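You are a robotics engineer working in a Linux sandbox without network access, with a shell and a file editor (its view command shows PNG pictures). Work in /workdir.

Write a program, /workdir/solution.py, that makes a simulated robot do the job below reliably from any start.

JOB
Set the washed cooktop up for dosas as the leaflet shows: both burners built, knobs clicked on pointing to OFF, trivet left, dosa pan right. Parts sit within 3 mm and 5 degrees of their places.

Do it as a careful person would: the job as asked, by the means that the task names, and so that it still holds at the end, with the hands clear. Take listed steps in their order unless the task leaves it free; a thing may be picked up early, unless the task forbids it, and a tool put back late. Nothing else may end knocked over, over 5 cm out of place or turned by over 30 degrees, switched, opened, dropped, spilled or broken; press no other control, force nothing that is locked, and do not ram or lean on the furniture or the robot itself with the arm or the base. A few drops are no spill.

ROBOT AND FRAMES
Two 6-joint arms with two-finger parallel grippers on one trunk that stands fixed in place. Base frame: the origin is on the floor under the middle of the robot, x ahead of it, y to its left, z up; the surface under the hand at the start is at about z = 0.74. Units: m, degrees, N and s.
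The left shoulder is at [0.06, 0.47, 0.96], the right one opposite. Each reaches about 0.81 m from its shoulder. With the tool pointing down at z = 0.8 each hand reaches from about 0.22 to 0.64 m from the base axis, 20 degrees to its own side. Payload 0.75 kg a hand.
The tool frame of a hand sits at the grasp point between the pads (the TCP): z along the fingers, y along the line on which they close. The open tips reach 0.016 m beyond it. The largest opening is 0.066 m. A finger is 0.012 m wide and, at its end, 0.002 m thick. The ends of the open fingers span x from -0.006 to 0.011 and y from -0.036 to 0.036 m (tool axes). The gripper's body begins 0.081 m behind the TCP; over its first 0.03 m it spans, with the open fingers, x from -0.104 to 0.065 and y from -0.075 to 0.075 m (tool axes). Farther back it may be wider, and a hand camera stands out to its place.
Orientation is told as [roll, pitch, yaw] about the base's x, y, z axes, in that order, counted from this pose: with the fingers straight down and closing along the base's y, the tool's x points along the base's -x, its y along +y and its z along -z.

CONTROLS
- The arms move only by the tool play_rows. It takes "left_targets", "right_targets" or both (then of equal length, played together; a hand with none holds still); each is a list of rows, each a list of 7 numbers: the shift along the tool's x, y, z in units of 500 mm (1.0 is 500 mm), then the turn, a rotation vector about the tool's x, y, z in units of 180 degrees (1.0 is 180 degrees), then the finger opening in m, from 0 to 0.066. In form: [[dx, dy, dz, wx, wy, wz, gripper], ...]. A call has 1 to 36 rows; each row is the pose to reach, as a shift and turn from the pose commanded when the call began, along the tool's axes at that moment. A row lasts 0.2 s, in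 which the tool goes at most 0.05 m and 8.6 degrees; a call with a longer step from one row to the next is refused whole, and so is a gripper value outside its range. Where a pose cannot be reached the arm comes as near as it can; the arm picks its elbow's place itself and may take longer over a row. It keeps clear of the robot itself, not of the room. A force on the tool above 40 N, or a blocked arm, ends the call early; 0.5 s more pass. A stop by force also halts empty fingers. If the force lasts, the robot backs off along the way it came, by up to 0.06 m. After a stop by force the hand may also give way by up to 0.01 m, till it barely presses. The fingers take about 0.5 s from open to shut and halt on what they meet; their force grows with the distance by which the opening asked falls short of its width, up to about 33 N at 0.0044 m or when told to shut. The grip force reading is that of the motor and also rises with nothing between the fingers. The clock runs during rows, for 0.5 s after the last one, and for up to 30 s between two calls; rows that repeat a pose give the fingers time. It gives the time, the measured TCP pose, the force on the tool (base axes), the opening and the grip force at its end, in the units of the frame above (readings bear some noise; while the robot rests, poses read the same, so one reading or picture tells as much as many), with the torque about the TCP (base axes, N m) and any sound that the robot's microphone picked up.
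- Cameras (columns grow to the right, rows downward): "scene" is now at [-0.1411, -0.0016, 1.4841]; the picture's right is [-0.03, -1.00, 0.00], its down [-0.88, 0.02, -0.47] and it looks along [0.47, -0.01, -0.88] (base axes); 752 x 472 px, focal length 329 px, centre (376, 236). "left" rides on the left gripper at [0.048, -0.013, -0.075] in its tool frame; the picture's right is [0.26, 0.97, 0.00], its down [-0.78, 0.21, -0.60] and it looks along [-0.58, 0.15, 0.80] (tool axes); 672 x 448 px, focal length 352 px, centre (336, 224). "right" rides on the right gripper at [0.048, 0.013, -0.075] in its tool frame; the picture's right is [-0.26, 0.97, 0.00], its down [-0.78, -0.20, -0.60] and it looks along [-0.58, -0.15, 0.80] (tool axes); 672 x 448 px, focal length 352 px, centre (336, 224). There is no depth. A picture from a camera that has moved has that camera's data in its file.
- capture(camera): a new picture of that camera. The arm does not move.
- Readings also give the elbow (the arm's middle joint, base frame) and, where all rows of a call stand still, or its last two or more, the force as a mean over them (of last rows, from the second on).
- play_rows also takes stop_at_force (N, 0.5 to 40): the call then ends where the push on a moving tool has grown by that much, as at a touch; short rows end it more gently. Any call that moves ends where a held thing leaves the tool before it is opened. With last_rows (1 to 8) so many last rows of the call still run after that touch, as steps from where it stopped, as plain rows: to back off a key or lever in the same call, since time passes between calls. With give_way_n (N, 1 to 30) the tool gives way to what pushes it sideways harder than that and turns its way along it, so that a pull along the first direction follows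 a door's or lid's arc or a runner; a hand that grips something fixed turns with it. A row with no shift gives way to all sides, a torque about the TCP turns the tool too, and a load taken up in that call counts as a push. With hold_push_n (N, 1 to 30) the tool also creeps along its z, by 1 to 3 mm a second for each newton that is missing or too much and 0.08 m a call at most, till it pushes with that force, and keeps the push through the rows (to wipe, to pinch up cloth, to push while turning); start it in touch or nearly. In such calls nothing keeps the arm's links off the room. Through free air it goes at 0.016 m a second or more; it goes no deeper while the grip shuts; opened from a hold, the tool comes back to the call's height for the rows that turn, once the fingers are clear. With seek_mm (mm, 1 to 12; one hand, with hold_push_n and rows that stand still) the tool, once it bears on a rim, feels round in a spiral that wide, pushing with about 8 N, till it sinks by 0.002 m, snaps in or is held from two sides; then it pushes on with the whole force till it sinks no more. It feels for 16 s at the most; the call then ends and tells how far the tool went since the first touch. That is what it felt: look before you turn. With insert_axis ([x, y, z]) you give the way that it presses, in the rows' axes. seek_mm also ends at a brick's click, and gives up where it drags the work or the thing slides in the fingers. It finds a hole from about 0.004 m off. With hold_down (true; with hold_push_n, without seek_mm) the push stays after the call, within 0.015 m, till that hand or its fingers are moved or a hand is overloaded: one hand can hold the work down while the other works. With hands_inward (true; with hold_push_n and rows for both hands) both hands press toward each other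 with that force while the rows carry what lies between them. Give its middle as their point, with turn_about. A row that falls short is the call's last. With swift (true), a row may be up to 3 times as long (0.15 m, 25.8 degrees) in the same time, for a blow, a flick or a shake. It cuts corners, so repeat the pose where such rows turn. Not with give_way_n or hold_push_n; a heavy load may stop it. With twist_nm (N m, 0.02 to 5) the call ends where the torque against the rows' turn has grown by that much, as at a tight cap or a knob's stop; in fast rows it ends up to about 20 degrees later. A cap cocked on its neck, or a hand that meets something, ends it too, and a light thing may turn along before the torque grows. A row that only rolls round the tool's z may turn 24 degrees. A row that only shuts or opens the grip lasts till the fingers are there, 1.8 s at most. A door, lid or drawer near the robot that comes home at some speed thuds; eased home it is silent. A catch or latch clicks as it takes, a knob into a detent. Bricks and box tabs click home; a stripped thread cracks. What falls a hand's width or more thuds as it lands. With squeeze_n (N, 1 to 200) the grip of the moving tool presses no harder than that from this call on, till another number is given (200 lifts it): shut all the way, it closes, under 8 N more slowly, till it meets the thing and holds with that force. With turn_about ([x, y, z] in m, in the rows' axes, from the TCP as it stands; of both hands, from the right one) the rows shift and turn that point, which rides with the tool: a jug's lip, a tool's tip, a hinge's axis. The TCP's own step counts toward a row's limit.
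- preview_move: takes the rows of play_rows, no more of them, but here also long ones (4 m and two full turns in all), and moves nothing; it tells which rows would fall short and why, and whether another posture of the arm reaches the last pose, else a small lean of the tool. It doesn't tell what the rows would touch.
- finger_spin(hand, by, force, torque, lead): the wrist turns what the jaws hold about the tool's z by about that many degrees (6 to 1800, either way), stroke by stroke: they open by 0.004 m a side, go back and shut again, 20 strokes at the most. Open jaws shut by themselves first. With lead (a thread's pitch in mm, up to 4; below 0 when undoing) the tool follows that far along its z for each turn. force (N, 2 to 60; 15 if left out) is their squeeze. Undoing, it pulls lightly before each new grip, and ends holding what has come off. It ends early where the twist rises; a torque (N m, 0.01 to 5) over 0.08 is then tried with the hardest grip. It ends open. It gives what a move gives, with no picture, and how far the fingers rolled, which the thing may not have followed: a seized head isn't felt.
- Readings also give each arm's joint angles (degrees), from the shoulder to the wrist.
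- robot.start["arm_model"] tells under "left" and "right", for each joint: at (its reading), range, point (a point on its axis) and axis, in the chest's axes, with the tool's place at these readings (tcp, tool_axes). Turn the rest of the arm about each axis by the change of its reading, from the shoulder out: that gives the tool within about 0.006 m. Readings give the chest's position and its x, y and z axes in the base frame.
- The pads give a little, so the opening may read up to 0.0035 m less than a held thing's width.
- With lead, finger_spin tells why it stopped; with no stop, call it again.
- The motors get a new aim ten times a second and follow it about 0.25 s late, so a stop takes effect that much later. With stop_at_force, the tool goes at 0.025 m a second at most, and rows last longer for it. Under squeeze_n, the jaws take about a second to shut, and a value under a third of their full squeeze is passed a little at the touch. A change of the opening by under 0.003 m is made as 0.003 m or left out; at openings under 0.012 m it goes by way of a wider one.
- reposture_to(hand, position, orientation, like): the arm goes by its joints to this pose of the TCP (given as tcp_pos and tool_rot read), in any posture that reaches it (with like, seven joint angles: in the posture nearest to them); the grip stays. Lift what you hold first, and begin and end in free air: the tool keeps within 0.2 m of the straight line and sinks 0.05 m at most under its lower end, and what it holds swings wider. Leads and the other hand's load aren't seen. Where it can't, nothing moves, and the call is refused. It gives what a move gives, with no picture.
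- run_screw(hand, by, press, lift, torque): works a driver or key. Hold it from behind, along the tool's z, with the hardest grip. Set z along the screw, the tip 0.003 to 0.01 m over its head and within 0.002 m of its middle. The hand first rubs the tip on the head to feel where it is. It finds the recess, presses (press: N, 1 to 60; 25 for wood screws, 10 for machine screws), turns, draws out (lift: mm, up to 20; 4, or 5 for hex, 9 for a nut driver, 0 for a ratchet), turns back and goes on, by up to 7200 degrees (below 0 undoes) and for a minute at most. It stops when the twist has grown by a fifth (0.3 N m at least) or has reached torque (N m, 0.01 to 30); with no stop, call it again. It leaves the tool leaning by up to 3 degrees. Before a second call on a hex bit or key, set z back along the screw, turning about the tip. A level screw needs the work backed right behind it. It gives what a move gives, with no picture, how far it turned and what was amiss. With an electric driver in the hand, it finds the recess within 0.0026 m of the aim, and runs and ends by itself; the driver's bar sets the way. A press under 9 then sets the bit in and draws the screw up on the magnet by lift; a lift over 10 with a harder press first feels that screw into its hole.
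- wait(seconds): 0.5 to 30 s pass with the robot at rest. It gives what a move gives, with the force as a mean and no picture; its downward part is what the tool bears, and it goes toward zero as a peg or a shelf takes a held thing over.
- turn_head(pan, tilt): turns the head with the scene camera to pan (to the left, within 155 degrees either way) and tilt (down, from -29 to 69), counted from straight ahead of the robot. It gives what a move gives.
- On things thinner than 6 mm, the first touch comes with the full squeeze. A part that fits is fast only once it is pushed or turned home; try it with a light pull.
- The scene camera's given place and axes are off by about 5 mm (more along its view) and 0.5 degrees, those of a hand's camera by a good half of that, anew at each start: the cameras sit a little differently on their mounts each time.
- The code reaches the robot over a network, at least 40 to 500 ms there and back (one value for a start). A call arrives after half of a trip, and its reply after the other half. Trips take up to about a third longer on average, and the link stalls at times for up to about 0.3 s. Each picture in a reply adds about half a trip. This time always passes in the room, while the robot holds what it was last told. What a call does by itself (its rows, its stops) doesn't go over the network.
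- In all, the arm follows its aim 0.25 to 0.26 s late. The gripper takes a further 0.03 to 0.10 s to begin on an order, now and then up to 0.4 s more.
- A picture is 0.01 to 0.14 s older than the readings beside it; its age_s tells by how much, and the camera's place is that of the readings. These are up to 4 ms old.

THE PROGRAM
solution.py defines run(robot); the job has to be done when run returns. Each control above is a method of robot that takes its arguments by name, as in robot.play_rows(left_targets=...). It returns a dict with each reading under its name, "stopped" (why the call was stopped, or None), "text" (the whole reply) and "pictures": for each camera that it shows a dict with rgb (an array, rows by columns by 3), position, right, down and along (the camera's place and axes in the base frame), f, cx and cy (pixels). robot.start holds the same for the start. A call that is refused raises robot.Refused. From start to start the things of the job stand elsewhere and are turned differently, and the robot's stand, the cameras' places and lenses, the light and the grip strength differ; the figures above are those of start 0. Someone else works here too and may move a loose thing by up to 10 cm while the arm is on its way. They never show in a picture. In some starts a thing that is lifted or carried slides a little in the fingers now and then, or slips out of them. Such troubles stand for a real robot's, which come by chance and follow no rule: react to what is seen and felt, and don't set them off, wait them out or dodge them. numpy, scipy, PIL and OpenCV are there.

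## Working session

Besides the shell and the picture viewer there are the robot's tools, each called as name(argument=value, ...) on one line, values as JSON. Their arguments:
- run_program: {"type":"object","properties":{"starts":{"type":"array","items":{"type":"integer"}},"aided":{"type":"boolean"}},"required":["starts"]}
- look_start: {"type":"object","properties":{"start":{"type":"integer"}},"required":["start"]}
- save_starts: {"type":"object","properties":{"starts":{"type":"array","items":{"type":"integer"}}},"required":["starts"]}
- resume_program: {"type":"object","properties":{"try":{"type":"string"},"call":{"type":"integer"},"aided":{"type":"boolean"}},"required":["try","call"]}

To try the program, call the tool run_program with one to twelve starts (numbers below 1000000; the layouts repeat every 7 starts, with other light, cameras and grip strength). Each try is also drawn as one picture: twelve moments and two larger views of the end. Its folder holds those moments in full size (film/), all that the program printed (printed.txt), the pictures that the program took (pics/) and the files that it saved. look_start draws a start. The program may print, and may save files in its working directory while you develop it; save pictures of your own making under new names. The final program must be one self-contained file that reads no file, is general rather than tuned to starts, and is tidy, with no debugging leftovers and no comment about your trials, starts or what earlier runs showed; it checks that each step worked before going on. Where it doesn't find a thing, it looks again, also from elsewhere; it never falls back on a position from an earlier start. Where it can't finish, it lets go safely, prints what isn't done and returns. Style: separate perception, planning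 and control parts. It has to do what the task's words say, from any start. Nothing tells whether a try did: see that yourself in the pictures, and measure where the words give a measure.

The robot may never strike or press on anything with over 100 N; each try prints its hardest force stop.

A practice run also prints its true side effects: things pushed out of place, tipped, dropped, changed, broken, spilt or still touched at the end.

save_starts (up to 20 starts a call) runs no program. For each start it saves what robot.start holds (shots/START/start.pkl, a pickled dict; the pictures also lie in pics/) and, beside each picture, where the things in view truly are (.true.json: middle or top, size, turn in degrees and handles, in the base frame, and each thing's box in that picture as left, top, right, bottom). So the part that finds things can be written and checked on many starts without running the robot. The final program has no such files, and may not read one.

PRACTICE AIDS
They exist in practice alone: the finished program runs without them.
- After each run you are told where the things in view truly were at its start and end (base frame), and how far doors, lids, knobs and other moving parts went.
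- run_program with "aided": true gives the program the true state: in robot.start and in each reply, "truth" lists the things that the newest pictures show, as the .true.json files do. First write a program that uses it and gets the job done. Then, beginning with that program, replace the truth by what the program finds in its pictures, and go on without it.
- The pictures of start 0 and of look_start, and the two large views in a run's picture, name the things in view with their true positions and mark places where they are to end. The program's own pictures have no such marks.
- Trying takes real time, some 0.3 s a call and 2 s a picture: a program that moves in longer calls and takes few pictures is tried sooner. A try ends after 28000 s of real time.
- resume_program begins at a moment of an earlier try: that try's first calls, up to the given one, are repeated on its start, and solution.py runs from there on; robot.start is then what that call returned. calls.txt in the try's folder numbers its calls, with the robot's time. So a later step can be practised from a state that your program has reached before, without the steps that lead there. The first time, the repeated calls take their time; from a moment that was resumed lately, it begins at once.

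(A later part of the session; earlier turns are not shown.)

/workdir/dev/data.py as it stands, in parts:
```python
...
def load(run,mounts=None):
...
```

```bash
cd /workdir/dev; cat p5_world.py p6_search.py p7_paths.py
```

```text
from p4_shapes import *  #dev

# ======================================================================================
# Perception 3: one Kalman filter for the poses of the things and the errors of arms and cameras.
# ======================================================================================

FIT_FLOOR = spread(0.15, 0.05)


class HeadCamera:
    name = "scene"
    prior = spread((5, 5, 8), 0.5)

    def __init__(self):
        self.errors = np.zeros(6)

    def viewpoint(self, picture, errors):
        return picture.camera @ nudge(errors)


class Hand:
    """Where a hand and its camera truly are. `errors` holds the joints' zero offsets, the flex of shoulder
    and elbow, fixed nudges of the arm's foot and tool, and a nudge that only holds near the present posture."""
    FOOT, TOOL, LOCAL = slice(8, 14), slice(14, 20), slice(20, 26)
    LOCAL_SPREAD = spread(0.45, 0.15)
    prior = block_diag(np.diag([1.5, 1.3, 1.3, 2.5, 2.5, 3.2, 0.25, 0.3]) ** 2,
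                       spread((3, 3, 2), 0.1), spread(0.8, 0.25), LOCAL_SPREAD)

    def __init__(self, name, start):
        self.name, self.side = name, SIDES[name]
        self.linkage = Linkage(self.side, np.add(start["chest position"], start["arm_model"][name]["point"][1]))
        self.told_mount = inverse(read_tool(start, name)) @ Picture(start["pictures"][name]).camera
        self.mount = nominal_mount(self.side)
        self.errors = np.zeros(len(self.prior))
        self.last_joints = np.zeros(6)

    def offsets(self, joints, errors):
        return errors[:6] + np.r_[0, errors[6:8], 0, 0, 0] * gravity_sag(joints)

    def tool(self, joints, errors=None):
        errors = self.errors if errors is None else errors
        ideal = self.linkage.tool(joints + self.offsets(joints, errors))
        return nudge(errors[self.FOOT]) @ ideal @ nudge(errors[self.TOOL] + errors[self.LOCAL])

    def joints_for(self, tool):
        """The joint readings at which the hand truly has this pose, or None."""
        foot, tip = nudge(self.errors[self.FOOT]), nudge(self.errors[self.TOOL] + self.errors[self.LOCAL])
        ideal = self.linkage.joints(inverse(foot) @ tool @ inverse(tip))
        return None if ideal is None else ideal - self.offsets(ideal, self.errors)

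    def joints_in(self, picture):
        return self.linkage.joints(picture.camera @ inverse(self.told_mount))

    def viewpoint(self, picture, errors):
        return self.tool(self.joints_in(picture), errors) @ self.mount

    def find_mount(self, pictures, gap):
        """Fits the camera's seat to the fingers, which stay dark while the background changes."""
        backdrop = pictures[0].with_pixels(np.percentile([picture.rgb for picture in pictures], 80, axis=0))
        expected = inverse(nominal_mount(self.side))
        covariance = carry_spread(MOUNT_SPREAD, inverse(expected))
        fit = locate(backdrop, Fingers(gap), expected, covariance, count=6)
        for _ in range(2):
            fit = refine(backdrop, Fingers(gap), fit.pose, expected, covariance, reaches=(8, 5, 3, 2, 1.5, 1.5))
        log("mount", self.name, fit.support, difference(inverse(expected), inverse(fit.pose)) / U6)  #dev
        if fit.support > 0.6:
            self.mount = inverse(fit.pose)
        return fit.support > 0.6


def read_tool(readings, name):
    rotation = Rotation.from_euler("xyz", readings[name + "_tool_rot"], degrees=True).as_matrix()
    return pose(readings[name + "_tcp_pos"], rotation @ FINGERS_DOWN)


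@dataclass(eq=False)
class Thing:
    """`pose` is in the base frame (None while unknown), but in the tool frame while a hand holds it."""
    shape: object
    pose: np.ndarray = None
    holder: Hand = None
    prior = np.zeros((6, 6))


@dataclass
class View:
    picture: Picture
    camera: object
    gap: float = 0.0

    @property
    def eye(self):
        return self.camera.viewpoint(self.picture, self.camera.errors)


class World:
    def __init__(self, start, shapes):
        self.head = HeadCamera()
        self.hands = {name: Hand(name, start) for name in SIDES}
        self.cooktop = Thing(Cooktop())
        self.parts = [Thing(shape) for shape in shapes]
        self.cameras = [self.head, *self.hands.values()]
        members = self.cameras + [self.cooktop] + self.parts
        ends = np.cumsum([len(member.prior) for member in members])
        self.span = {member: np.arange(end - len(member.prior), end) for member, end in zip(members, ends)}
        self.covariance = block_diag(*(member.prior for member in members))

    @property
    def table_height(self):
        return self.cooktop.pose[2, 3] - Cooktop.ABOVE_TABLE

    def put(self, thing, where, covariance, holder=None):
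        """Starts a thing's estimate afresh."""
        thing.pose, thing.holder = where, holder
        self.covariance[self.span[thing], :] = self.covariance[:, self.span[thing]] = 0
        self.loosen(thing, covariance)

    def loosen(self, thing, covariance):
        self.covariance[np.ix_(self.span[thing], self.span[thing])] += covariance

    def fade_local_error(self, hand, joints):
        kept = np.exp(-np.abs(joints - hand.last_joints).max() / 30)
        hand.last_joints = joints
        hand.errors[hand.LOCAL] *= kept
        local = self.span[hand][hand.LOCAL]
        self.covariance[local, :] *= kept
        self.covariance[:, local] *= kept
        self.covariance[np.ix_(local, local)] += (1 - kept ** 2) * hand.LOCAL_SPREAD

    def view(self, picture, camera, gap=0.0):
        if camera is not self.head:
            self.fade_local_error(camera, camera.joints_in(picture))
            picture.blocked = widened(Fingers(gap).cover(picture, inverse(camera.mount)), 4)
        return View(picture, camera, gap)

    def relative(self, view, thing, errors):
        """The thing's pose in the camera's frame."""
        if thing.holder is not None:
            return inverse(thing.holder.mount) @ thing.pose
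        return inverse(view.camera.viewpoint(view.picture, errors)) @ thing.pose

    def predict(self, view, thing):
        """Where the thing should show, how sure that is, and how it depends on the filter's state."""
        errors = view.camera.errors
        expected = self.relative(view, thing, errors)
        slopes = np.zeros((6, len(self.covariance)))
        slopes[:, self.span[thing]] = np.eye(6)
        if thing.holder is None:
            for index, step in zip(self.span[view.camera], np.eye(len(errors)) * 1e-5):
                slopes[:, index] = difference(expected, self.relative(view, thing, errors + step)) / 1e-5
        return expected, slopes @ self.covariance @ slopes.T + FIT_FLOOR, slopes

    def hidden(self, view, top, counts):
        """The pixels where the robot, or one of the things that count, may cover what ends at the height `top`."""
        mask, from_base = np.zeros_like(view.picture.blocked), inverse(view.eye)
        for other in filter(counts, [self.cooktop] + self.parts):
            if other.pose is None or other.holder not in (None, view.camera):
                continue
            placed = other.pose if other.holder is None else view.eye @ inverse(other.holder.mount) @ other.pose
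            for hull in other.shape.hulls:
                points = apply(placed, hull)
                if points[:, 2].max() > top - 0.002 and not (other is self.cooktop and top > placed[2, 3] - 0.02):
                    paint_hull(mask, view.picture, apply(from_base, points))
        if top < PLATFORM[0, 2] - 0.01:
            paint_hull(mask, view.picture, apply(from_base, PLATFORM))
        return widened(mask, 2) | view.picture.blocked

    def observe(self, view, thing, least=0.5):
        """Looks for the thing where it is expected and, if it shows there, takes in what is seen."""
        expected, covariance, slopes = self.predict(view, thing)
        mask = self.hidden(view, (view.eye @ expected)[2, 3] + thing.shape.height, lambda other: other is not thing)
        fit = locate(view.picture, thing.shape, expected, covariance, mask)
        good = fit.support >= least and fit.length >= 12 and fit.surprise < 5.5
        log_fit(self, view, thing, expected, fit, mask, good)  #dev
        if not good:
            return None
        if fit.surprise > 0.5 and norm(difference(expected, fit.pose)[:3]) > 5 * MM:
            self.correct(self.covariance @ slopes.T @ np.linalg.solve(covariance, difference(expected, fit.pose)))
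            expected, covariance, slopes = self.predict(view, thing)
            fit = refine(view.picture, thing.shape, fit.pose, expected, covariance, mask, (2, 1.5))
        gain = self.covariance @ slopes.T @ np.linalg.inv(covariance)
        self.correct(gain @ difference(expected, fit.pose))
        self.covariance -= gain @ (covariance - fit.covariance) @ gain.T
        self.covariance = (self.covariance + self.covariance.T) / 2
        return fit

    def correct(self, step):
        for camera in self.cameras:
            camera.errors += step[self.span[camera]]
        for thing in [self.cooktop] + self.parts:
            if thing.pose is not None:
                thing.pose = thing.pose @ nudge(step[self.span[thing]])
from p5_world import *  #dev

# ======================================================================================
# Perception 4: searching a picture for parts whose place isn't known.
# ======================================================================================

TABLE_X, TABLE_Y, TILE = (0.15, 0.95), (-0.8, 0.7), 0.1


@dataclass
class Sighting:
    shape: Part
    pose: np.ndarray
    merit: float


def floors(world, points):
    """The height of the table or the cooktop at these points."""
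    x, y, _ = apply(inverse(world.cooktop.pose), points).T
    on_top = (Cooktop.FRONT < x) & (x < Cooktop.BACK) & (np.abs(y) < Cooktop.HALF_WIDTH)
    return world.table_height + on_top * Cooktop.ABOVE_TABLE


def scan_tile(world, view, shape, middle, mask):
    """The best-matching (score, pose) of a shape within one tile of the table or the cooktop."""
    picture, from_base = view.picture, inverse(view.eye)
    pixel_size = norm(apply(from_base, middle)) / picture.focal
    radius = int(np.clip(np.rint(3.2 * MM / pixel_size), 1, 5))
    steps = np.linspace(-TILE / 2, TILE / 2, int(TILE / (1.5 * radius * pixel_size)) + 2)
    places = middle + block(steps, steps, (0,))
    places = places[np.abs(floors(world, places) - middle[2]) < MM]
    places = places[picture.shows(picture.project(apply(from_base, places)), picture.blocked * 0, border=-60)]
    best = (0.0, None)
    for yaw in shape.scan_turns if len(places) else ():
        placed = from_base @ flat_pose(*middle, yaw)
        trace = Trace(picture, shape.outline(inverse(placed)[:3, 3]), placed, whole=True, most=90)
        if len(trace.pixels) < 8:
            continue
        pixels = picture.project(np.float32(trace.points) + np.float32((places - middle) @ from_base[:3, :3].T)[:, None])
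        seen = picture.shows(pixels, mask) * trace.weight / trace.weight.sum()
        scores = (edge_strength(picture, trace, pixels, radius) * seen).sum(1) / np.maximum(seen.sum(1), 0.7)
        if scores.max() > best[0]:
            best = (scores.max(), flat_pose(*places[scores.argmax()], yaw))
    return best


def sight(view, shape, near, mask):
    """Fits the shape close to a pose, whichever way it is turned."""
    covariance = spread((4, 4, 2), (0.6, 0.6, 8 if shape.period else 0.1))
    fits = [locate(view.picture, shape, inverse(view.eye) @ near @ flat_pose(0, 0, 0, yaw), covariance, mask, count=2)
            for yaw in range(0, shape.period or 1, 30)]
    fit = max(fits, key=lambda fit: fit.merit)
    whole = Trace(view.picture, shape.outline(inverse(fit.pose)[:3, 3]), fit.pose, whole=True).weight.sum()
    found = view.eye @ fit.pose
    merit = fit.support * min(fit.length / (0.6 * whole + 1e-6), 1) / shape.least_support
    return Sighting(shape, flat_pose(*found[:2, 3], near[2, 3], yaw_of(found)), merit)


def search(world, view, shape, near=None, reach=0.17, count=4):
    """Sightings of a shape anywhere in the picture, or within `reach` of a point."""
    tiles = block(np.arange(*TABLE_X, TILE), np.arange(*TABLE_Y, TILE), (0,)) + [TILE / 2, TILE / 2, 0]
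    if near is not None:
        tiles = tiles[np.hypot(*(tiles - near)[:, :2].T) < reach + TILE / 2]
    levels = {height: world.hidden(view, height + shape.height, lambda thing: thing is world.cooktop)
              for height in (world.table_height, world.cooktop.pose[2, 3])}
    peaks = [(*scan_tile(world, view, shape, tile + height * UP, mask), mask)
             for tile in tiles for height, mask in levels.items()
             if norm(tile + height * UP - view.eye[:3, 3]) < 14 * shape.radius + 0.6]
    sightings = []
    for score, where, mask in sorted(peaks, key=lambda peak: -peak[0]):
        if score > 0.2 and len(sightings) < count and all(norm((where - s.pose)[:3, 3]) > 0.015 for s in sightings):
            sightings.append(sight(view, shape, where, mask))
            log("  sighting", shape.name, sightings[-1].pose[:3, 3] / MM, score, sightings[-1].merit)  #dev
    return [sighting for sighting in sightings if sighting.merit >= 1]
from p6_search import *  #dev

# ======================================================================================
# Planning 1: what stands in the way, and paths that keep clear of it.
# ======================================================================================

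OPEN = 0.066


def lattice(xs, ys, zs, step=0.015):
    axes = [np.linspace(low, high, int(np.ceil((high - low) / step)) + 1) for low, high in (xs, ys, zs)]
    return block(*axes)


def shell(xs, ys, zs):
    points = lattice(xs, ys, zs)
    return points[np.isclose(points[:, :, None], np.array([xs, ys, zs])).any((1, 2))]


BODY = np.vstack([shell((-0.104, 0.065), (-0.075, 0.075), (-0.115, -0.081)),
                  shell((0.03, 0.07), (-0.035, 0.035), (-0.1, -0.066)),
                  lattice((-0.11, 0.07), (-0.06, 0.06), (-0.15, -0.15), 0.03),
                  lattice((-0.05, 0.05), (-0.05, 0.05), (-0.24, -0.24), 0.05)])


def finger_points(gap):
    """Points along the edges of both fingers, in the tool frame."""
    tip = np.array([(-0.6, 0, 16), (9, 0, 16), (9, 2.5, 16), (-0.6, 2.5, 16)])
    root = np.array([(-21, 5, -40), (21, 5, -40), (21, 27, -40), (-21, 27, -40)])
    points = np.vstack([tip + share * (root - tip) for share in (0, 0.1, 0.2, 0.35, 0.5, 0.75, 1, 1.25)])
    return np.vstack([Fingers(gap).points(points, side) for side in (-1, 1)])


class Relief:
    """The height of the table and of all that stands on it, as a map."""
    CELL, CORNER, SIZE = 0.0025, np.array([-0.3, -1.0]), (600, 800)

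    def __init__(self, world, without=()):
        cooktop = world.cooktop.pose
        self.heights = np.full(self.SIZE, world.table_height, np.float32)
        self.paint(apply(cooktop, Cooktop.hulls[0]))
        for y in (-Cooktop.BURNER_Y, Cooktop.BURNER_Y):
            self.paint(apply(cooktop, rim_points(Cooktop.WELL_RADIUS, Cooktop.SOCKET_TOP, 40, (0, y))), sunk=True)
            self.paint(apply(cooktop, rim_points(0.004, 0.017, 8, (Cooktop.DIAL_X, y))))
        for hull in Cooktop.SURROUNDINGS:
            self.paint(apply(cooktop, hull))
        for hull in (PLATFORM, *ARM_BASES):
            self.paint(hull)
        for part in world.parts:
            if part.pose is not None and part.holder is None and part not in without:
                for hull in part.shape.hulls:
                    self.paint(apply(part.pose, hull))
        self._widened = {}

    def cells(self, points):
        return np.rint((points[..., :2] - self.CORNER) / self.CELL).astype(np.int32)

    def paint(self, hull, sunk=False):
        cells = self.cells(hull).clip(0, np.subtract(self.SIZE, 1))
        low, high = cells.min(0), cells.max(0) + 1
        patch, top = self.heights[low[0]:high[0], low[1]:high[1]], hull[:, 2].max()
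        mask = np.zeros(patch.shape, np.uint8)
        cv2.fillConvexPoly(mask, cv2.convexHull(np.int32((cells - low)[:, ::-1])), 1)
        patch[(mask > 0) & (sunk | (patch < top))] = top

    def above(self, points, berth):
        """The points' heights over the highest thing within `berth` of each."""
        radius = round(berth / self.CELL)
        if radius not in self._widened:
            self._widened[radius] = widened(self.heights, radius)
        cells = self.cells(points).clip(0, np.subtract(self.SIZE, 1))
        return points[..., 2] - self._widened[radius][cells[..., 0], cells[..., 1]]


def straight(hand, first, last):
    """The joints along a straight line between two tool poses, or None if it leaves the arm's reach."""
    shift, rotation = last[:3, 3] - first[:3, 3], turn_vector(first[:3, :3].T @ last[:3, :3])
    shares = np.linspace(0, 1, 2 + int(norm(shift) / 0.02 + norm(rotation) / 0.15))
    leg = [hand.joints_for(pose(first[:3, 3] + s * shift, first[:3, :3] @ turn(s * rotation))) for s in shares]
    return np.array(leg) if min(map(joint_margin, leg)) > -4 else None


def sweep(hand, first, last, level=None):
    """The joints from one pose to another at an even height. A tool direction `level` stays upright."""
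    ends = [hand.joints_for(first), hand.joints_for(last)]
    if ends[0] is None or ends[1] is None:
        return None
    leg = []
    for share in np.linspace(0, 1, 3 + int(np.abs(ends[1] - ends[0]).max() / 5)):
        joints = ends[0] + share * (ends[1] - ends[0])
        tool = hand.tool(joints)
        if level is not None:
            wrist = apply(tool, (0, 0, -HAND))
            axes = turn(np.cross(tool[:3, :3] @ level, UP)) @ tool[:3, :3]
            tool = pose(wrist + HAND * axes[:, 2], axes)
        tool[2, 3] = first[2, 3] + share * (last[2, 3] - first[2, 3])
        evened = hand.joints_for(tool)
        leg.append(evened if joint_margin(evened) > -4 and np.abs(evened - joints).max() < 40 else joints)
    return np.array(leg)


def raised(hand, tool, height):
    """The pose lifted to a height, and drawn toward the shoulder where that is out of reach."""
    lifted = shifted(tool, UP * max(height - tool[2, 3], 0))
    inward = unit(hand.linkage.shoulder - apply(lifted, (0, 0, -HAND))) * [1, 1, 0]
    for back in np.arange(0, 0.1, 0.01):
        if joint_margin(hand.joints_for(shifted(lifted, back * inward))) > 0:
            return shifted(lifted, back * inward)
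    return lifted


def route(hand, relief, first, last, carried=None, clearance=0.02):
    """Legs that lead up, across as low as is clear, and down again; None if there are none."""
    points, level = np.vstack([BODY, finger_points(OPEN)]), None
    if carried is not None:
        points, level = np.vstack([points, apply(carried.pose, carried.shape.skin)]), carried.pose[:3, 2]
    height = min(first[2, 3], last[2, 3])
    while height < 1.25:
        start, end = raised(hand, first, height), raised(hand, last, height)
        legs = [straight(hand, first, start), sweep(hand, start, end, level), straight(hand, end, last)]
        if any(leg is None for leg in legs):
            return None
        between = np.vstack([legs[1], (legs[1][1:] + legs[1][:-1]) / 2])
        room = min(relief.above(apply(hand.tool(joints), points), 0.015).min() for joints in between)
        if room >= clearance:
            return legs
        height += np.clip(clearance - room, 0.01, 0.03)
    return None


def tool_facing(heading, tilt, spin):
    """Tool axes with the fingers leaning by `tilt` toward `heading`, then rolled by `spin`."""
    return rot_z(heading) @ rot_y(-tilt) @ rot_z(spin) @ FINGERS_DOWN


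def heading_to(hand, point):
    x, y = point[:2] - hand.linkage.shoulder[:2]
    return math.atan2(y, x) / DEG


def viewpoints(hand, relief, target, distance, elevation=80, heading=None):
    """Tool poses, best first, from which the camera sees a point clear of the fingers."""
    sight = hand.mount[:3, :3] @ unit(np.array([0, -0.12, 1]))
    points, found = np.vstack([BODY, finger_points(OPEN)]), []
    for tilt in range(-30, 61, 10):
        for spin in range(-165, 166, 15):
            axes = tool_facing(heading_to(hand, target), tilt, spin)
            way = axes @ sight
            tool = pose(target - distance * way - axes @ hand.mount[:3, 3], axes)
            margin = joint_margin(hand.joints_for(tool))
            if margin > 3 and relief.above(apply(tool, points), 0.02).min() > 0.03:
                cost = abs(math.asin(-way[2]) / DEG - elevation) + 0.04 * abs(spin) + max(12 - margin, 0)
                if heading is not None:
                    cost += 0.3 * abs(wrap(math.atan2(way[1], way[0]) / DEG - heading))
                found.append((cost, tool))
    return [tool for _, tool in sorted(found, key=lambda entry: entry[0])]
```

```bash
cd /workdir/dev; cat p9_arm.py pa_looks.py devlog.py viz.py mont.py; cat ../solution.py; ls ../tmp | head -100
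```

```text
from p7_paths import *  #dev

# ======================================================================================
# Control 1: moving the soft arms.
# ======================================================================================

JOINT_STIFFNESS = np.array([0.75, 4.6, 4.0, 0.18, 0.65, 0.18])  # N m a degree
STILL = np.array([0.07, 0.1, 0.12, 0.06, 0.06, 0.15])  # degrees; a joint that has less to go is left at rest
FAST, CARRY, SLOW, CREEP = 0.035, 0.026, 0.010, 0.004  # m a row


class Setback(Exception):
    """A step didn't go as planned; it may be tried again."""


class Link:
    """The robot's controls, with the newest readings."""

    def __init__(self, robot):
        self.robot, self.readings = robot, robot.start

    def call(self, control, **arguments):
        reply = getattr(self.robot, control)(**arguments)
        log_call(control, arguments, reply)  #dev
        if "left_tcp_pos" in reply:
            self.readings = reply
        return reply

    def capture(self, camera):
        return Picture(self.call("capture", camera=camera)["pictures"][camera])


class Arm:
    """Leads each joint's aim ahead of where it is to be, by its sag and its friction."""

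    def __init__(self, link, hand):
        self.link, self.hand, self.name = link, hand, hand.name
        self.aim = read_tool(link.readings, self.name)
        self.opening = OPEN
        self.load = 0.0
        self.bias, self.extra_friction = np.zeros(6), np.zeros(6)

    @property
    def joints(self):
        return self.hand.linkage.joints(read_tool(self.link.readings, self.name))

    @property
    def tool(self):
        return self.hand.tool(self.joints)

    @property
    def gap(self):
        return self.link.readings[self.name + "_finger_gap"]

    def reposture(self, tool):
        angles = Rotation.from_matrix(tool[:3, :3] @ FINGERS_DOWN).as_euler("xyz", degrees=True)
        like = np.insert(self.hand.linkage.joints(tool), 2, 0)
        reply = self.link.call("reposture_to", hand=self.name, position=tool[:3, 3].tolist(),
                               orientation=angles.tolist(), like=like.tolist())
        self.aim = read_tool(reply, self.name) if reply["stopped"] else tool

    def play(self, aims, **options):
        """Plays rows through these aims, in calls of the allowed length. Tells why they were stopped, if so."""
        steps, previous = [], self.aim
        for aim in aims:
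            step = difference(previous, aim)
            count = 1 + int(max(norm(step[:3]) / 0.048, norm(step[3:]) / (8.3 * DEG)))
            steps += [previous @ nudge(step * (index + 1) / count) for index in range(count)]
            previous = aim
        for first in range(0, len(steps), 36):
            chunk = steps[first:first + 36]
            rows = [[*(difference(self.aim, aim) / np.repeat([0.5, np.pi], 3)).tolist(), self.opening] for aim in chunk]
            reply = self.link.call("play_rows", **{self.name + "_targets": rows}, **options)
            self.aim = read_tool(reply, self.name) if reply["stopped"] else chunk[-1]
            if reply["stopped"]:
                return reply["stopped"]
        return None

    def yielding(self, joints, force):
        """How far the joints give under a force at the TCP."""
        return self.hand.linkage.jacobian(joints).T @ force / DEG / JOINT_STIFFNESS

    def lead(self, joints, ways):
        """How far the aim has to be ahead of joints that move these ways (1, -1, or 0 at rest)."""
        lead = ways * (joint_friction(joints) + self.extra_friction) - gravity_sag(joints) + self.bias
        return lead + self.yielding(joints, self.load * UP) if self.load else lead

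    def paced(self, leg, pace):
        """The leg's joints, one set a row, starting and ending gently."""
        tools = [self.hand.linkage.tool(joints) for joints in leg]
        steps = [difference(a, b) for a, b in zip(tools, tools[1:])]
        rows = np.cumsum([0] + [max(norm(s[:3]), 0.27 * norm(s[3:]), 1e-9) / pace for s in steps])
        count = int(np.ceil(rows[-1] + min(rows[-1], 2)))
        speeds = np.minimum(np.minimum(np.arange(count) + 1, count - np.arange(count)), 3)
        marks = np.cumsum(speeds) / speeds.sum() * rows[-1]
        return np.array([np.interp(marks, rows, column) for column in leg.T]).T

    def follow(self, legs, pace, free=True, **options):
        """Moves along legs of joints. At the end the aim lets up, so that the joints don't creep on.
        What a free move falls short by is learned for the next one."""
        path = np.vstack([self.joints] + [self.paced(leg, pace) for leg in legs if np.ptp(leg, axis=0).max() > 0.01])
        ways, aims = np.zeros(6), []
        for index, joints in enumerate(path):
            ahead = path[index:] - joints
            moves = np.abs(ahead) > STILL
            ways = np.where(moves.any(0), np.sign(ahead[moves.argmax(0), range(6)]), ways)
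            if index == 0:
                aims.append(joints + self.lead(joints, 0.6 * ways))
            aims.append(joints + self.lead(joints, ways))
        aims += [aims[-1], aims[-1], path[-1] + self.lead(path[-1], 0)]
        if stopped := self.play(map(self.hand.linkage.tool, aims), **options):
            raise Setback(stopped)
        if free:
            short = (path[-1] - self.joints) * np.abs(ways)
            log("  short", path[-1] - self.joints, ways.astype(int), "bias", self.bias, "fr", self.extra_friction)  #dev
            self.bias = np.clip(self.bias + short - 0.8 * np.clip(short, -0.5, 0.5), -2, 2)
            self.extra_friction = np.clip(self.extra_friction + 0.1 * np.clip(short, -0.5, 0.5) * ways, -0.2, 0.4)

    def glide(self, target, pace, **options):
        leg = straight(self.hand, self.tool, target)
        if leg is None:
            raise Setback("a pose is out of reach")
        self.follow([leg], pace, **options)

    def settle(self, target, point=(0, 0, 0), tolerance=0.8 * MM, tries=5):
        """Corrects until a point of the tool is at its place, by the nimble wrist alone where that will do."""
        allowed = np.array([tolerance, tolerance, 4 * MM, 1.5 * DEG, 1.5 * DEG, 0.7 * DEG])

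        def miss(joints):
            tool = self.hand.tool(joints)
            return np.r_[apply(tool, point) - apply(target, point),
                         turn_vector(tool[:3, :3] @ target[:3, :3].T)] / allowed

        for _ in range(tries):
            joints = self.joints
            log("  settle", miss(joints) * allowed / U6)  #dev
            if norm(miss(joints)[:2]) < 1 and np.abs(miss(joints)).max() < 1:
                return
            slopes = np.array([miss(joints + 0.01 * step) - miss(joints) for step in np.eye(6)[3:]]).T / 0.01
            goal = joints - np.r_[0, 0, 0, np.linalg.lstsq(slopes, miss(joints), rcond=None)[0]]
            if np.abs(miss(goal)).max() < 0.75:
                self.follow([np.array([joints, goal])], CREEP)
            else:
                self.glide(target, CREEP)
        log("  settle gave up", miss(self.joints) * allowed / U6)  #dev

    def set_opening(self, opening, rows=3, **options):
        self.opening = float(np.clip(opening, 0, OPEN))
        return self.play([self.aim] * rows, **options)
from p9_arm import *  #dev

# ======================================================================================
# Control 2: looking.
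# ======================================================================================


class Crew:
    """Both arms and the cameras, working on one picture of the world."""
    HEAD_TILT = 52
    # Poses over the cooktop for calibrating a hand: x, y toward its own side, z, tilt, spin.
    CALIBRATION = ((-0.13, 0.165, 0.10, 5, -100), (-0.13, 0.165, 0.10, 5, -15), (-0.15, 0.0, 0.12, 25, 0),
                   (-0.13, 0.165, 0.10, 5, 75), (-0.10, 0.0, 0.13, 30, 155), (-0.02, 0.135, 0.13, 35, 155))

    def __init__(self, robot, shapes):
        self.link = Link(robot)
        self.world = World(robot.start, shapes)
        self.arms = [Arm(self.link, hand) for hand in self.world.hands.values()]

    def rest_pose(self, arm):
        return pose((0.28, 0.52 * arm.hand.side, 1.08), tool_facing(0, 0, 0))

    def travel(self, arm, target, carried=None, without=(), pace=FAST):
        for other in self.arms:
            if other is not arm:
                self.park(other)
        self.take_route(arm, target, carried, without, pace)

    def take_route(self, arm, target, carried=None, without=(), pace=FAST):
        legs = route(arm.hand, Relief(self.world, without), arm.tool, target, carried)
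        if legs is None:
            raise Setback("there is no clear way")
        arm.follow(legs, pace)

    def park(self, arm):
        if norm(arm.tool[:3, 3] - self.rest_pose(arm)[:3, 3]) > 0.06:
            self.take_route(arm, self.rest_pose(arm))

    def snap(self, arm):
        return self.world.view(self.link.capture(arm.name), arm.hand, arm.gap)

    def overview(self):
        for arm in self.arms:
            self.park(arm)
        return self.world.view(self.link.capture("scene"), self.world.head)

    def find_cooktop(self):
        for arm in self.arms:
            arm.reposture(self.rest_pose(arm))
        for tilt in (self.HEAD_TILT, self.HEAD_TILT - 8, self.HEAD_TILT + 8):
            self.link.call("turn_head", pan=0, tilt=tilt)
            view = self.world.view(self.link.capture("scene"), self.world.head)
            self.world.put(self.world.cooktop, flat_pose(0.61, -0.03, 0.835), spread((40, 40, 3), (0.05, 0.05, 3)))
            if self.world.observe(view, self.world.cooktop):
                return view
        raise Setback("the cooktop is not in sight")

    def calibrate(self, arm):
        """Finds the camera's seat and the joints' offsets from several looks at the cooktop."""
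        hand, pictures = arm.hand, []
        for x, y, z, tilt, spin in self.CALIBRATION:
            point = apply(self.world.cooktop.pose, (x, y * hand.side, z))
            tool = pose(point, tool_facing(heading_to(hand, point), tilt, spin * hand.side))
            if joint_margin(hand.joints_for(tool)) > 0:
                self.travel(arm, tool)
                pictures.append(self.link.capture(arm.name))
        if len(pictures) < 3 or not hand.find_mount(pictures, arm.gap):
            raise Setback("a hand camera can't be calibrated")
        fits = [self.world.observe(self.world.view(picture, hand, arm.gap), self.world.cooktop, least=0.6)
                for picture in reversed(pictures)]
        log("calibrated", arm.name, hand.errors[:8], self.world.cooktop.pose[:3, 3] / MM)  #dev
        if sum(fit is not None for fit in fits) < 3:
            raise Setback("an arm can't be calibrated")
import numpy as np, pickle, time, cv2, os
np.set_printoptions(suppress=True,linewidth=220,precision=2)
U6=np.r_[[.001]*3,[np.pi/180]*3]
S=dict(f=None,calls=[],n=0,t=0,fits=0,draw=False,stdout=False,keep=False,start=None)
def fmt(a): return '%.3g'%a if isinstance(a,(float,np.floating)) and abs(a)<100 else '%.0f'%a if isinstance(a,(float,np.floating)) else str(a)
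def log(*a):
    s='[%d %.0fs] '%(S['n'],S['t'])+' '.join(map(fmt,a))
    if S['stdout']: print(s)
    if S['f']: S['f'].write(s+'\n'); S['f'].flush()
def log_call(name,k,r):
    S['n']+=1; S['t']=r.get('time_s',S['t'])
    if S['keep']: S['calls'].append((name,k,r))
    if 'truth' in r: S['truth']=r['truth']
    if r.get('stopped'): log('STOP',name,r['stopped'])
    for l in r.get('text','').split('\n'):
        if any(w in l.lower() for w in ('sound','heard','click','thud','short','microph')): log('  >',l[:200])
def log_save():
    if S['keep']: pickle.dump(S['calls'],open('log.pkl','wb'))
def log_fit(world,view,thing,expected,fit,mask,good):
    from p0_geometry import difference
    log('  fit',view.camera.name,thing.shape.name,'held' if thing.holder else '','OK' if good else 'BAD','sup',fit.support,'len',round(fit.length),'sur',fit.surprise,difference(expected,fit.pose)/U6,'sd',np.sqrt(np.diag(fit.covariance))/U6)
    if S['draw']:
        from viz import overlay
        t0=time.process_time()
        os.makedirs('fits',exist_ok=True); a=overlay(view.picture,[(thing.shape,fit.pose,mask)],1.5)
        cv2.imwrite('fits/%03d_%s%s.jpg'%(S['n'],thing.shape.name.replace(' ','_'),'' if good else '_BAD'),a[:,:,::-1])
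from p1_edges import *
from mont import mont
def overlay(pic,items,scale=2,crop=None,gamma=0.7,showmask=True):
    "items: (shape,pose,mask)"
    a=np.uint8(255*(pic.rgb/255.)**gamma); a=cv2.resize(a,None,fx=scale,fy=scale,interpolation=cv2.INTER_CUBIC); allp=[]
    for shape,P,mask in items:
        m=pic.blocked if mask is None else mask
        if showmask:
            for c in cv2.findContours(m,cv2.RETR_LIST,cv2.CHAIN_APPROX_NONE)[0]: cv2.polylines(a,[np.int32((c+.5)*scale)],True,(0,120,255),1)
        t=Trace(pic,shape.outline(inverse(P)[:3,3]),P,mask)
        if len(t.pixels)==0: continue
        off,cl=nearest_edges(pic,t,1.5); allp.append(t.pixels)
        for p,o,c in zip(t.pixels,off,cl):
            q=(p+.5)*scale-.5; cv2.circle(a,(int(round(q[0]*8)),int(round(q[1]*8))),6,(0,255,0) if abs(o)<1 and c>.3 else (255,0,0),-1,shift=3)
    if crop and allp:
        p=np.vstack(allp); c=(p.min(0)+p.max(0))/2; x0=int(np.clip(c[0]-crop[0]/2,0,pic.width-crop[0])*scale); y0=int(np.clip(c[1]-crop[1]/2,0,pic.height-crop[1])*scale)
        a=a[y0:y0+int(crop[1]*scale),x0:x0+int(crop[0]*scale)]
    return a
def bundle(obs,make,par,free,iters=6,reach=(4,3,2.5,2,1.5,1.5),verbose=True):
    "obs: dicts pic,pose,expected,cov,mask,(arg). make(par,obs)->shape with a point count independent of par. Refines par and poses."
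    par=dict(par)
    for it,rc in enumerate(reach):
        Hs=np.eye(len(free))*1e4; gs=np.zeros(len(free)); sup=[]
        for o in obs:
            sh=make(par,o); f=refine(o['pic'],sh,o['pose'],o['expected'],o['cov'],o.get('mask'),[rc,rc]); o['pose']=f.pose; o['fit']=f; sup.append(f.support)
            eye=inverse(f.pose)[:3,3]; t=Trace(o['pic'],sh.outline(eye),f.pose,o.get('mask'))
            if len(t.pixels)<8: continue
            off,cl=nearest_edges(o['pic'],t,rc); w=t.weight*cl/(1+(off/(0.5*rc))**2)**2/0.75**2; J=[]
            from scipy.spatial import cKDTree
            for k in free:
                q=dict(par); q[k]+=1e-4; t2=make(q,o).outline(eye); d,i=cKDTree(t2.points).query(t.outline.points)
                p2=o['pic'].project(apply(f.pose,t2.points[i])); J.append(np.where(d<3e-3,((p2-t.pixels)*t.normal).sum(1)/1e-4,0))
            J=np.array(J).T; A=t.across; S=np.linalg.inv(o['cov']); Hp=(A.T*w)@A+S; B=(J.T*w)@A; gp=(A.T*w)@off-S@difference(o['expected'],f.pose)
            Hs+=(J.T*w)@J-B@np.linalg.solve(Hp,B.T); gs+=(J.T*w)@off-B@np.linalg.solve(Hp,gp)
        d=np.linalg.solve(Hs,gs); sd=np.sqrt(np.diag(np.linalg.inv(Hs)))
        for k,x in zip(free,d): par[k]+=np.clip(x,-.002,.002)
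        if verbose and it==len(reach)-1: print('sup %.2f'%np.mean(sup),' '.join(f'{k}={par[k]*1000:.2f}({s*1000:.2f})' for k,s in zip(free,sd)))
    return par
import cv2,numpy as np
def mont(ims,cols,scale=1,path='/workdir/tmp/a.png',labels=None,gamma=1):
    out=[]
    for i,a in enumerate(ims):
        a=cv2.resize(np.ascontiguousarray(a),None,fx=scale,fy=scale,interpolation=cv2.INTER_CUBIC if scale>=1 else cv2.INTER_AREA)
        if a.ndim==2: a=np.dstack([a]*3)
        if gamma!=1: a=np.uint8(255*(a/255.)**gamma)
        a=np.ascontiguousarray(a)
        if labels is not None: cv2.putText(a,str(labels[i]),(4,16),0,0.55,(255,0,255),2)
        out.append(a)
    H=max(a.shape[0] for a in out);W=max(a.shape[1] for a in out)
    out=[np.pad(a,((0,H-a.shape[0]),(0,W-a.shape[1]),(0,0))) for a in out]
    while len(out)%cols: out.append(np.zeros_like(out[0]))
    cv2.imwrite(path,np.vstack([np.hstack(out[i:i+cols]) for i in range(0,len(out),cols)])[:,:,::-1])
import sys; sys.path.insert(0,'/workdir/dev')
from pa_looks import *
import devlog,pickle,traceback
def run(robot):
    devlog.S.update(f=open('log.txt','w'),keep=True); out=[]
    try: go(robot,out)
    except Exception: print(traceback.format_exc()[-300:])
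    log_save()
def go(robot,out):
    c=Crew(robot,[]); W=c.world; c.find_cooktop(); a=c.arms[0]; K=a.hand.linkage
    def series(name,f,n=10):
        R=[]
        for i in range(n):
            t=c.link.readings['time_s']; f((-1)**i); r=c.link.readings; q=a.joints; tau=K.jacobian(q).T@r['left_contact_force']/DEG; R.append(np.r_[q,tau[2],r['time_s']-t])
        R=np.array(R); log('Q',name,'dt',R[:,7].mean(),'\n   j3',R[:,2]-R[0,2],'\n   j5',R[:,4]-R[0,4],'\n   tau3',R[:,6].round(1))
    p=apply(W.cooktop.pose,(-.15,.07,.06)); G=pose(p,tool_facing(heading_to(a.hand,p),5,0)); c.travel(a,G)
    def mv(d,shares): return lambda s:a.play([K.tool(K.joints(a.aim)+np.array(d)*s*x) for x in shares])
    series('j6',mv([0,0,0,0,0,1],(.25,.5,.75,1,1,1)))
    series('j1',mv([.5,0,0,0,0,0],(.25,.5,.75,1,1,1)))
    series('tiny j5',mv([0,0,0,0,.02,0],(.25,.5,.75,1,1,1)))
    series('one row j5',mv([0,0,0,0,.5,0],(1,)))
    series('long hold j5',mv([0,0,0,0,.5,0],(1,)*15))
    series('slow j5',mv([0,0,0,0,.5,0],np.linspace(.05,1,15)))
    series('reposture j5',lambda s:a.reposture(K.tool(K.joints(a.aim)+np.array([0,0,0,0,.5,0])*s)))
    series('shift y',lambda s:a.play([shifted(a.aim,(0,.003*s,0))]))
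    series('shift z',lambda s:a.play([shifted(a.aim,(0,0,.02*s*x)) for x in (.25,.5,.75,1)]))
    series('reposture z',lambda s:a.reposture(shifted(a.aim,(0,0,.02*s))))
W0.pkl
a.png
b.png
c.png
cook0.py
cook1.py
cook2.pkl
cook2.py
cook3.pkl
cook3.py
cook4.py
d1.py
d2.py
d3.py
d4.py
d5.py
d6.py
d7.py
d8.py
d9.py
err1.py
err2.py
err2f.py
err3.py
fing0.py
fing1.py
fit1.py
fr1.py
fr2.py
fr3.py
fr4.py
fr5.py
g1.pkl
g1.py
h1.py
k1.py
leaflet.png
m1.py
rect.py
s1.py
s2.py
s3.py
v1.py
v2.py
w1.py
```

View /workdir/start0/pics/000_scene.png

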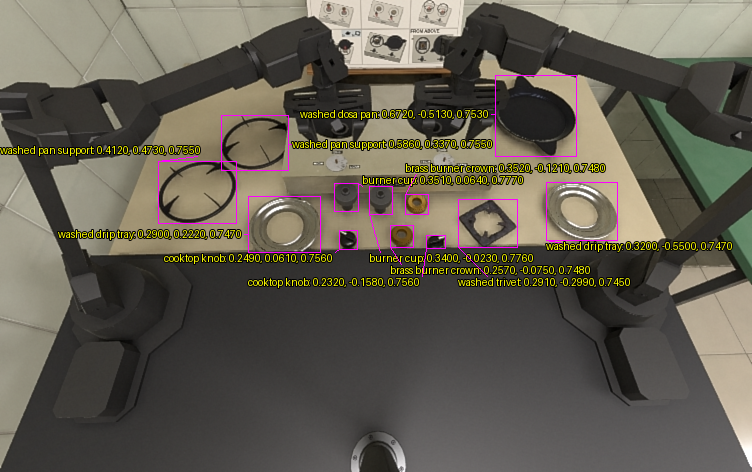

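View /workdir/tmp/leaflet.png

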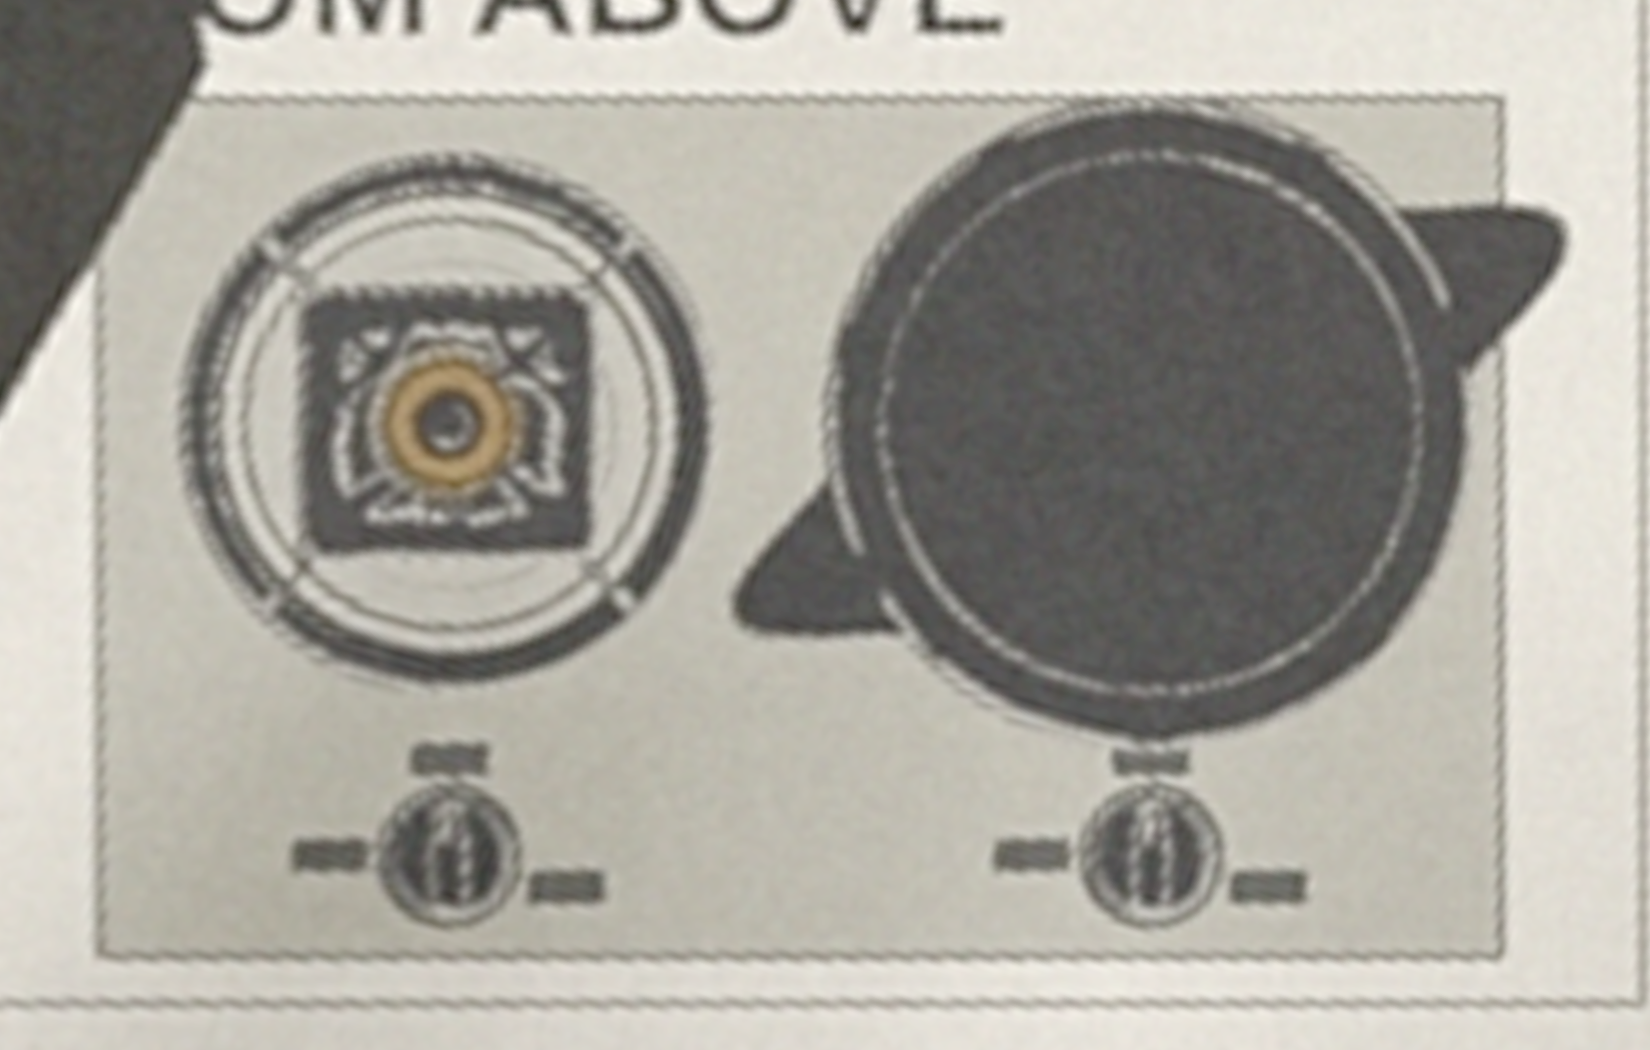

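```bash
cd /workdir; cat tmp/g1.py; python3 -c "
import json
t=json.load(open('shots/0/pics/000_scene.true.json')) if __import__('os').path.exists('shots/0/pics/000_scene.true.json') else None
print(t)
"; ls shots/0 shots/0/pics; ls runs | tail -5; nproc
```

```text
import sys,time; sys.path.insert(0,'dev')
from pa_looks import *
from viz import *
import pickle,p6_search
from multiprocessing import Pool
K={'burner cup':Cup(),'washed drip tray':Tray(),'brass burner crown':Crown(),'washed pan support':Support(),'washed trivet':Trivet(),'washed dosa pan':Pan(),'cooktop knob':Knob()}
def one(s):
    W,T,out=pickle.load(open('runs/013_start%d/data.pkl'%s,'rb')); T=json.load(open('shots/%d/pics/000_scene.true.json'%s))['things']; R=[]; t0=time.time(); T=[t for t in T if t['name'] in K]
    for i,(h,p) in enumerate(out):
        v=W.view(Picture(p),W.hands.get(h,W.head),.066)
        for n,sh in K.items():
            got=[]; p6_search.log=lambda *a:got.append(a)
            search(W,v,sh)
            for a in got:
                d=[(norm(a[2][:2]/1000-t['centre'][:2]),k) for k,t in enumerate(T)]; dd,k=min(d)
                R.append((s,i,n,a[3],a[4],dd,T[k]['name'],k,a[2]))
    return R,time.time()-t0
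import json
if __name__=='__main__':
    res=Pool(2).map(one,range(7)); R=[r for a,_ in res for r in a]; print([round(t) for _,t in res]); pickle.dump(R,open('tmp/g1.pkl','wb'))
    for n in K:
        for name,sel in (('scene',lambda r:r[1]==0),('hand',lambda r:r[1]>0)):
            tr=[r for r in R if r[2]==n and sel(r) and r[6]==n and r[5]<.02]; best={}
            for r in tr: best[r[0],r[7]]=max(best.get((r[0],r[7]),0),r[4])
            on=[r[4] for r in R if r[2]==n and sel(r) and not(r[6]==n and r[5]<.02) and r[5]<.03]; fa=[r[4] for r in R if r[2]==n and sel(r) and r[5]>=.03]
            print(n[-8:],name,len(best),'true',np.sort(list(best.values()))[:5],'on other',np.sort(on)[-3:],'false',np.sort(fa)[-4:])
{'time_s': 0.0, 'things': [{'name': 'burner cup', 'centre': [0.351, 0.064, 0.777], 'size': [0.058, 0.058, 0.073], 'yaw': -77.0, 'tilt': 0, 'foot_top_z': [0.74, 0.813], 'box': [334, 183, 358, 211]}, {'name': 'washed drip tray', 'centre': [0.29, 0.222, 0.747], 'size': [0.179, 0.179, 0.014], 'yaw': -92.0, 'tilt': 0, 'foot_top_z': [0.74, 0.754], 'box': [248, 196, 320, 252]}, {'name': 'brass burner crown', 'centre': [0.352, -0.121, 0.748], 'size': [0.058, 0.058, 0.016], 'yaw': -120.0, 'tilt': 0, 'foot_top_z': [0.74, 0.756], 'box': [405, 194, 428, 214]}, {'name': 'washed pan support', 'centre': [0.586, 0.337, 0.755], 'size': [0.205, 0.205, 0.031], 'yaw': -59.0, 'tilt': 0, 'foot_top_z': [0.74, 0.771], 'box': [221, 115, 288, 170]}, {'name': 'burner cup', 'centre': [0.34, -0.023, 0.776], 'size': [0.058, 0.058, 0.073], 'yaw': -108.0, 'tilt': 0, 'foot_top_z': [0.74, 0.813], 'box': [369, 186, 392, 214]}, {'name': 'washed drip tray', 'centre': [0.32, -0.55, 0.747], 'size': [0.179, 0.179, 0.014], 'yaw': -99.0, 'tilt': 0, 'foot_top_z': [0.74, 0.754], 'box': [546, 182, 617, 240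]}, {'name': 'brass burner crown', 'centre': [0.257, -0.075, 0.748], 'size': [0.058, 0.058, 0.016], 'yaw': -92.0, 'tilt': 0, 'foot_top_z': [0.74, 0.756], 'box': [390, 225, 413, 247]}, {'name': 'washed pan support', 'centre': [0.412, 0.473, 0.755], 'size': [0.205, 0.205, 0.031], 'yaw': -39.0, 'tilt': 0, 'foot_top_z': [0.74, 0.771], 'box': [158, 161, 236, 223]}, {'name': 'washed trivet', 'centre': [0.291, -0.299, 0.745], 'size': [0.115, 0.104, 0.009], 'yaw': -61.0, 'tilt': 0, 'foot_top_z': [0.74, 0.749], 'box': [458, 199, 517, 247]}, {'name': 'washed dosa pan', 'centre': [0.672, -0.513, 0.753], 'size': [0.351, 0.251, 0.026], 'yaw': 2.0, 'tilt': 0, 'foot_top_z': [0.74, 0.766], 'box': [495, 75, 576, 156]}, {'name': 'cooktop knob', 'centre': [0.249, 0.061, 0.756], 'size': [0.045, 0.045, 0.032], 'yaw': -30.0, 'tilt': 0, 'foot_top_z': [0.74, 0.772], 'box': [339, 230, 357, 249]}, {'name': 'cooktop knob', 'centre': [0.232, -0.158, 0.756], 'size': [0.045, 0.045, 0.032], 'yaw': -165.0, 'tilt': 0, 'foot_top_z': [0.74, 0.772], 'box': [426, 235, 445, 248]}]}
shots/0:
pics
start.pkl

shots/0/pics:
000_left.json
000_left.png
000_left.true.json
000_right.json
000_right.png
000_right.true.json
000_scene.json
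000_scene.png
000_scene.true.json
013_start4
013_start5
013_start6
014_start2
015_start2
2
```

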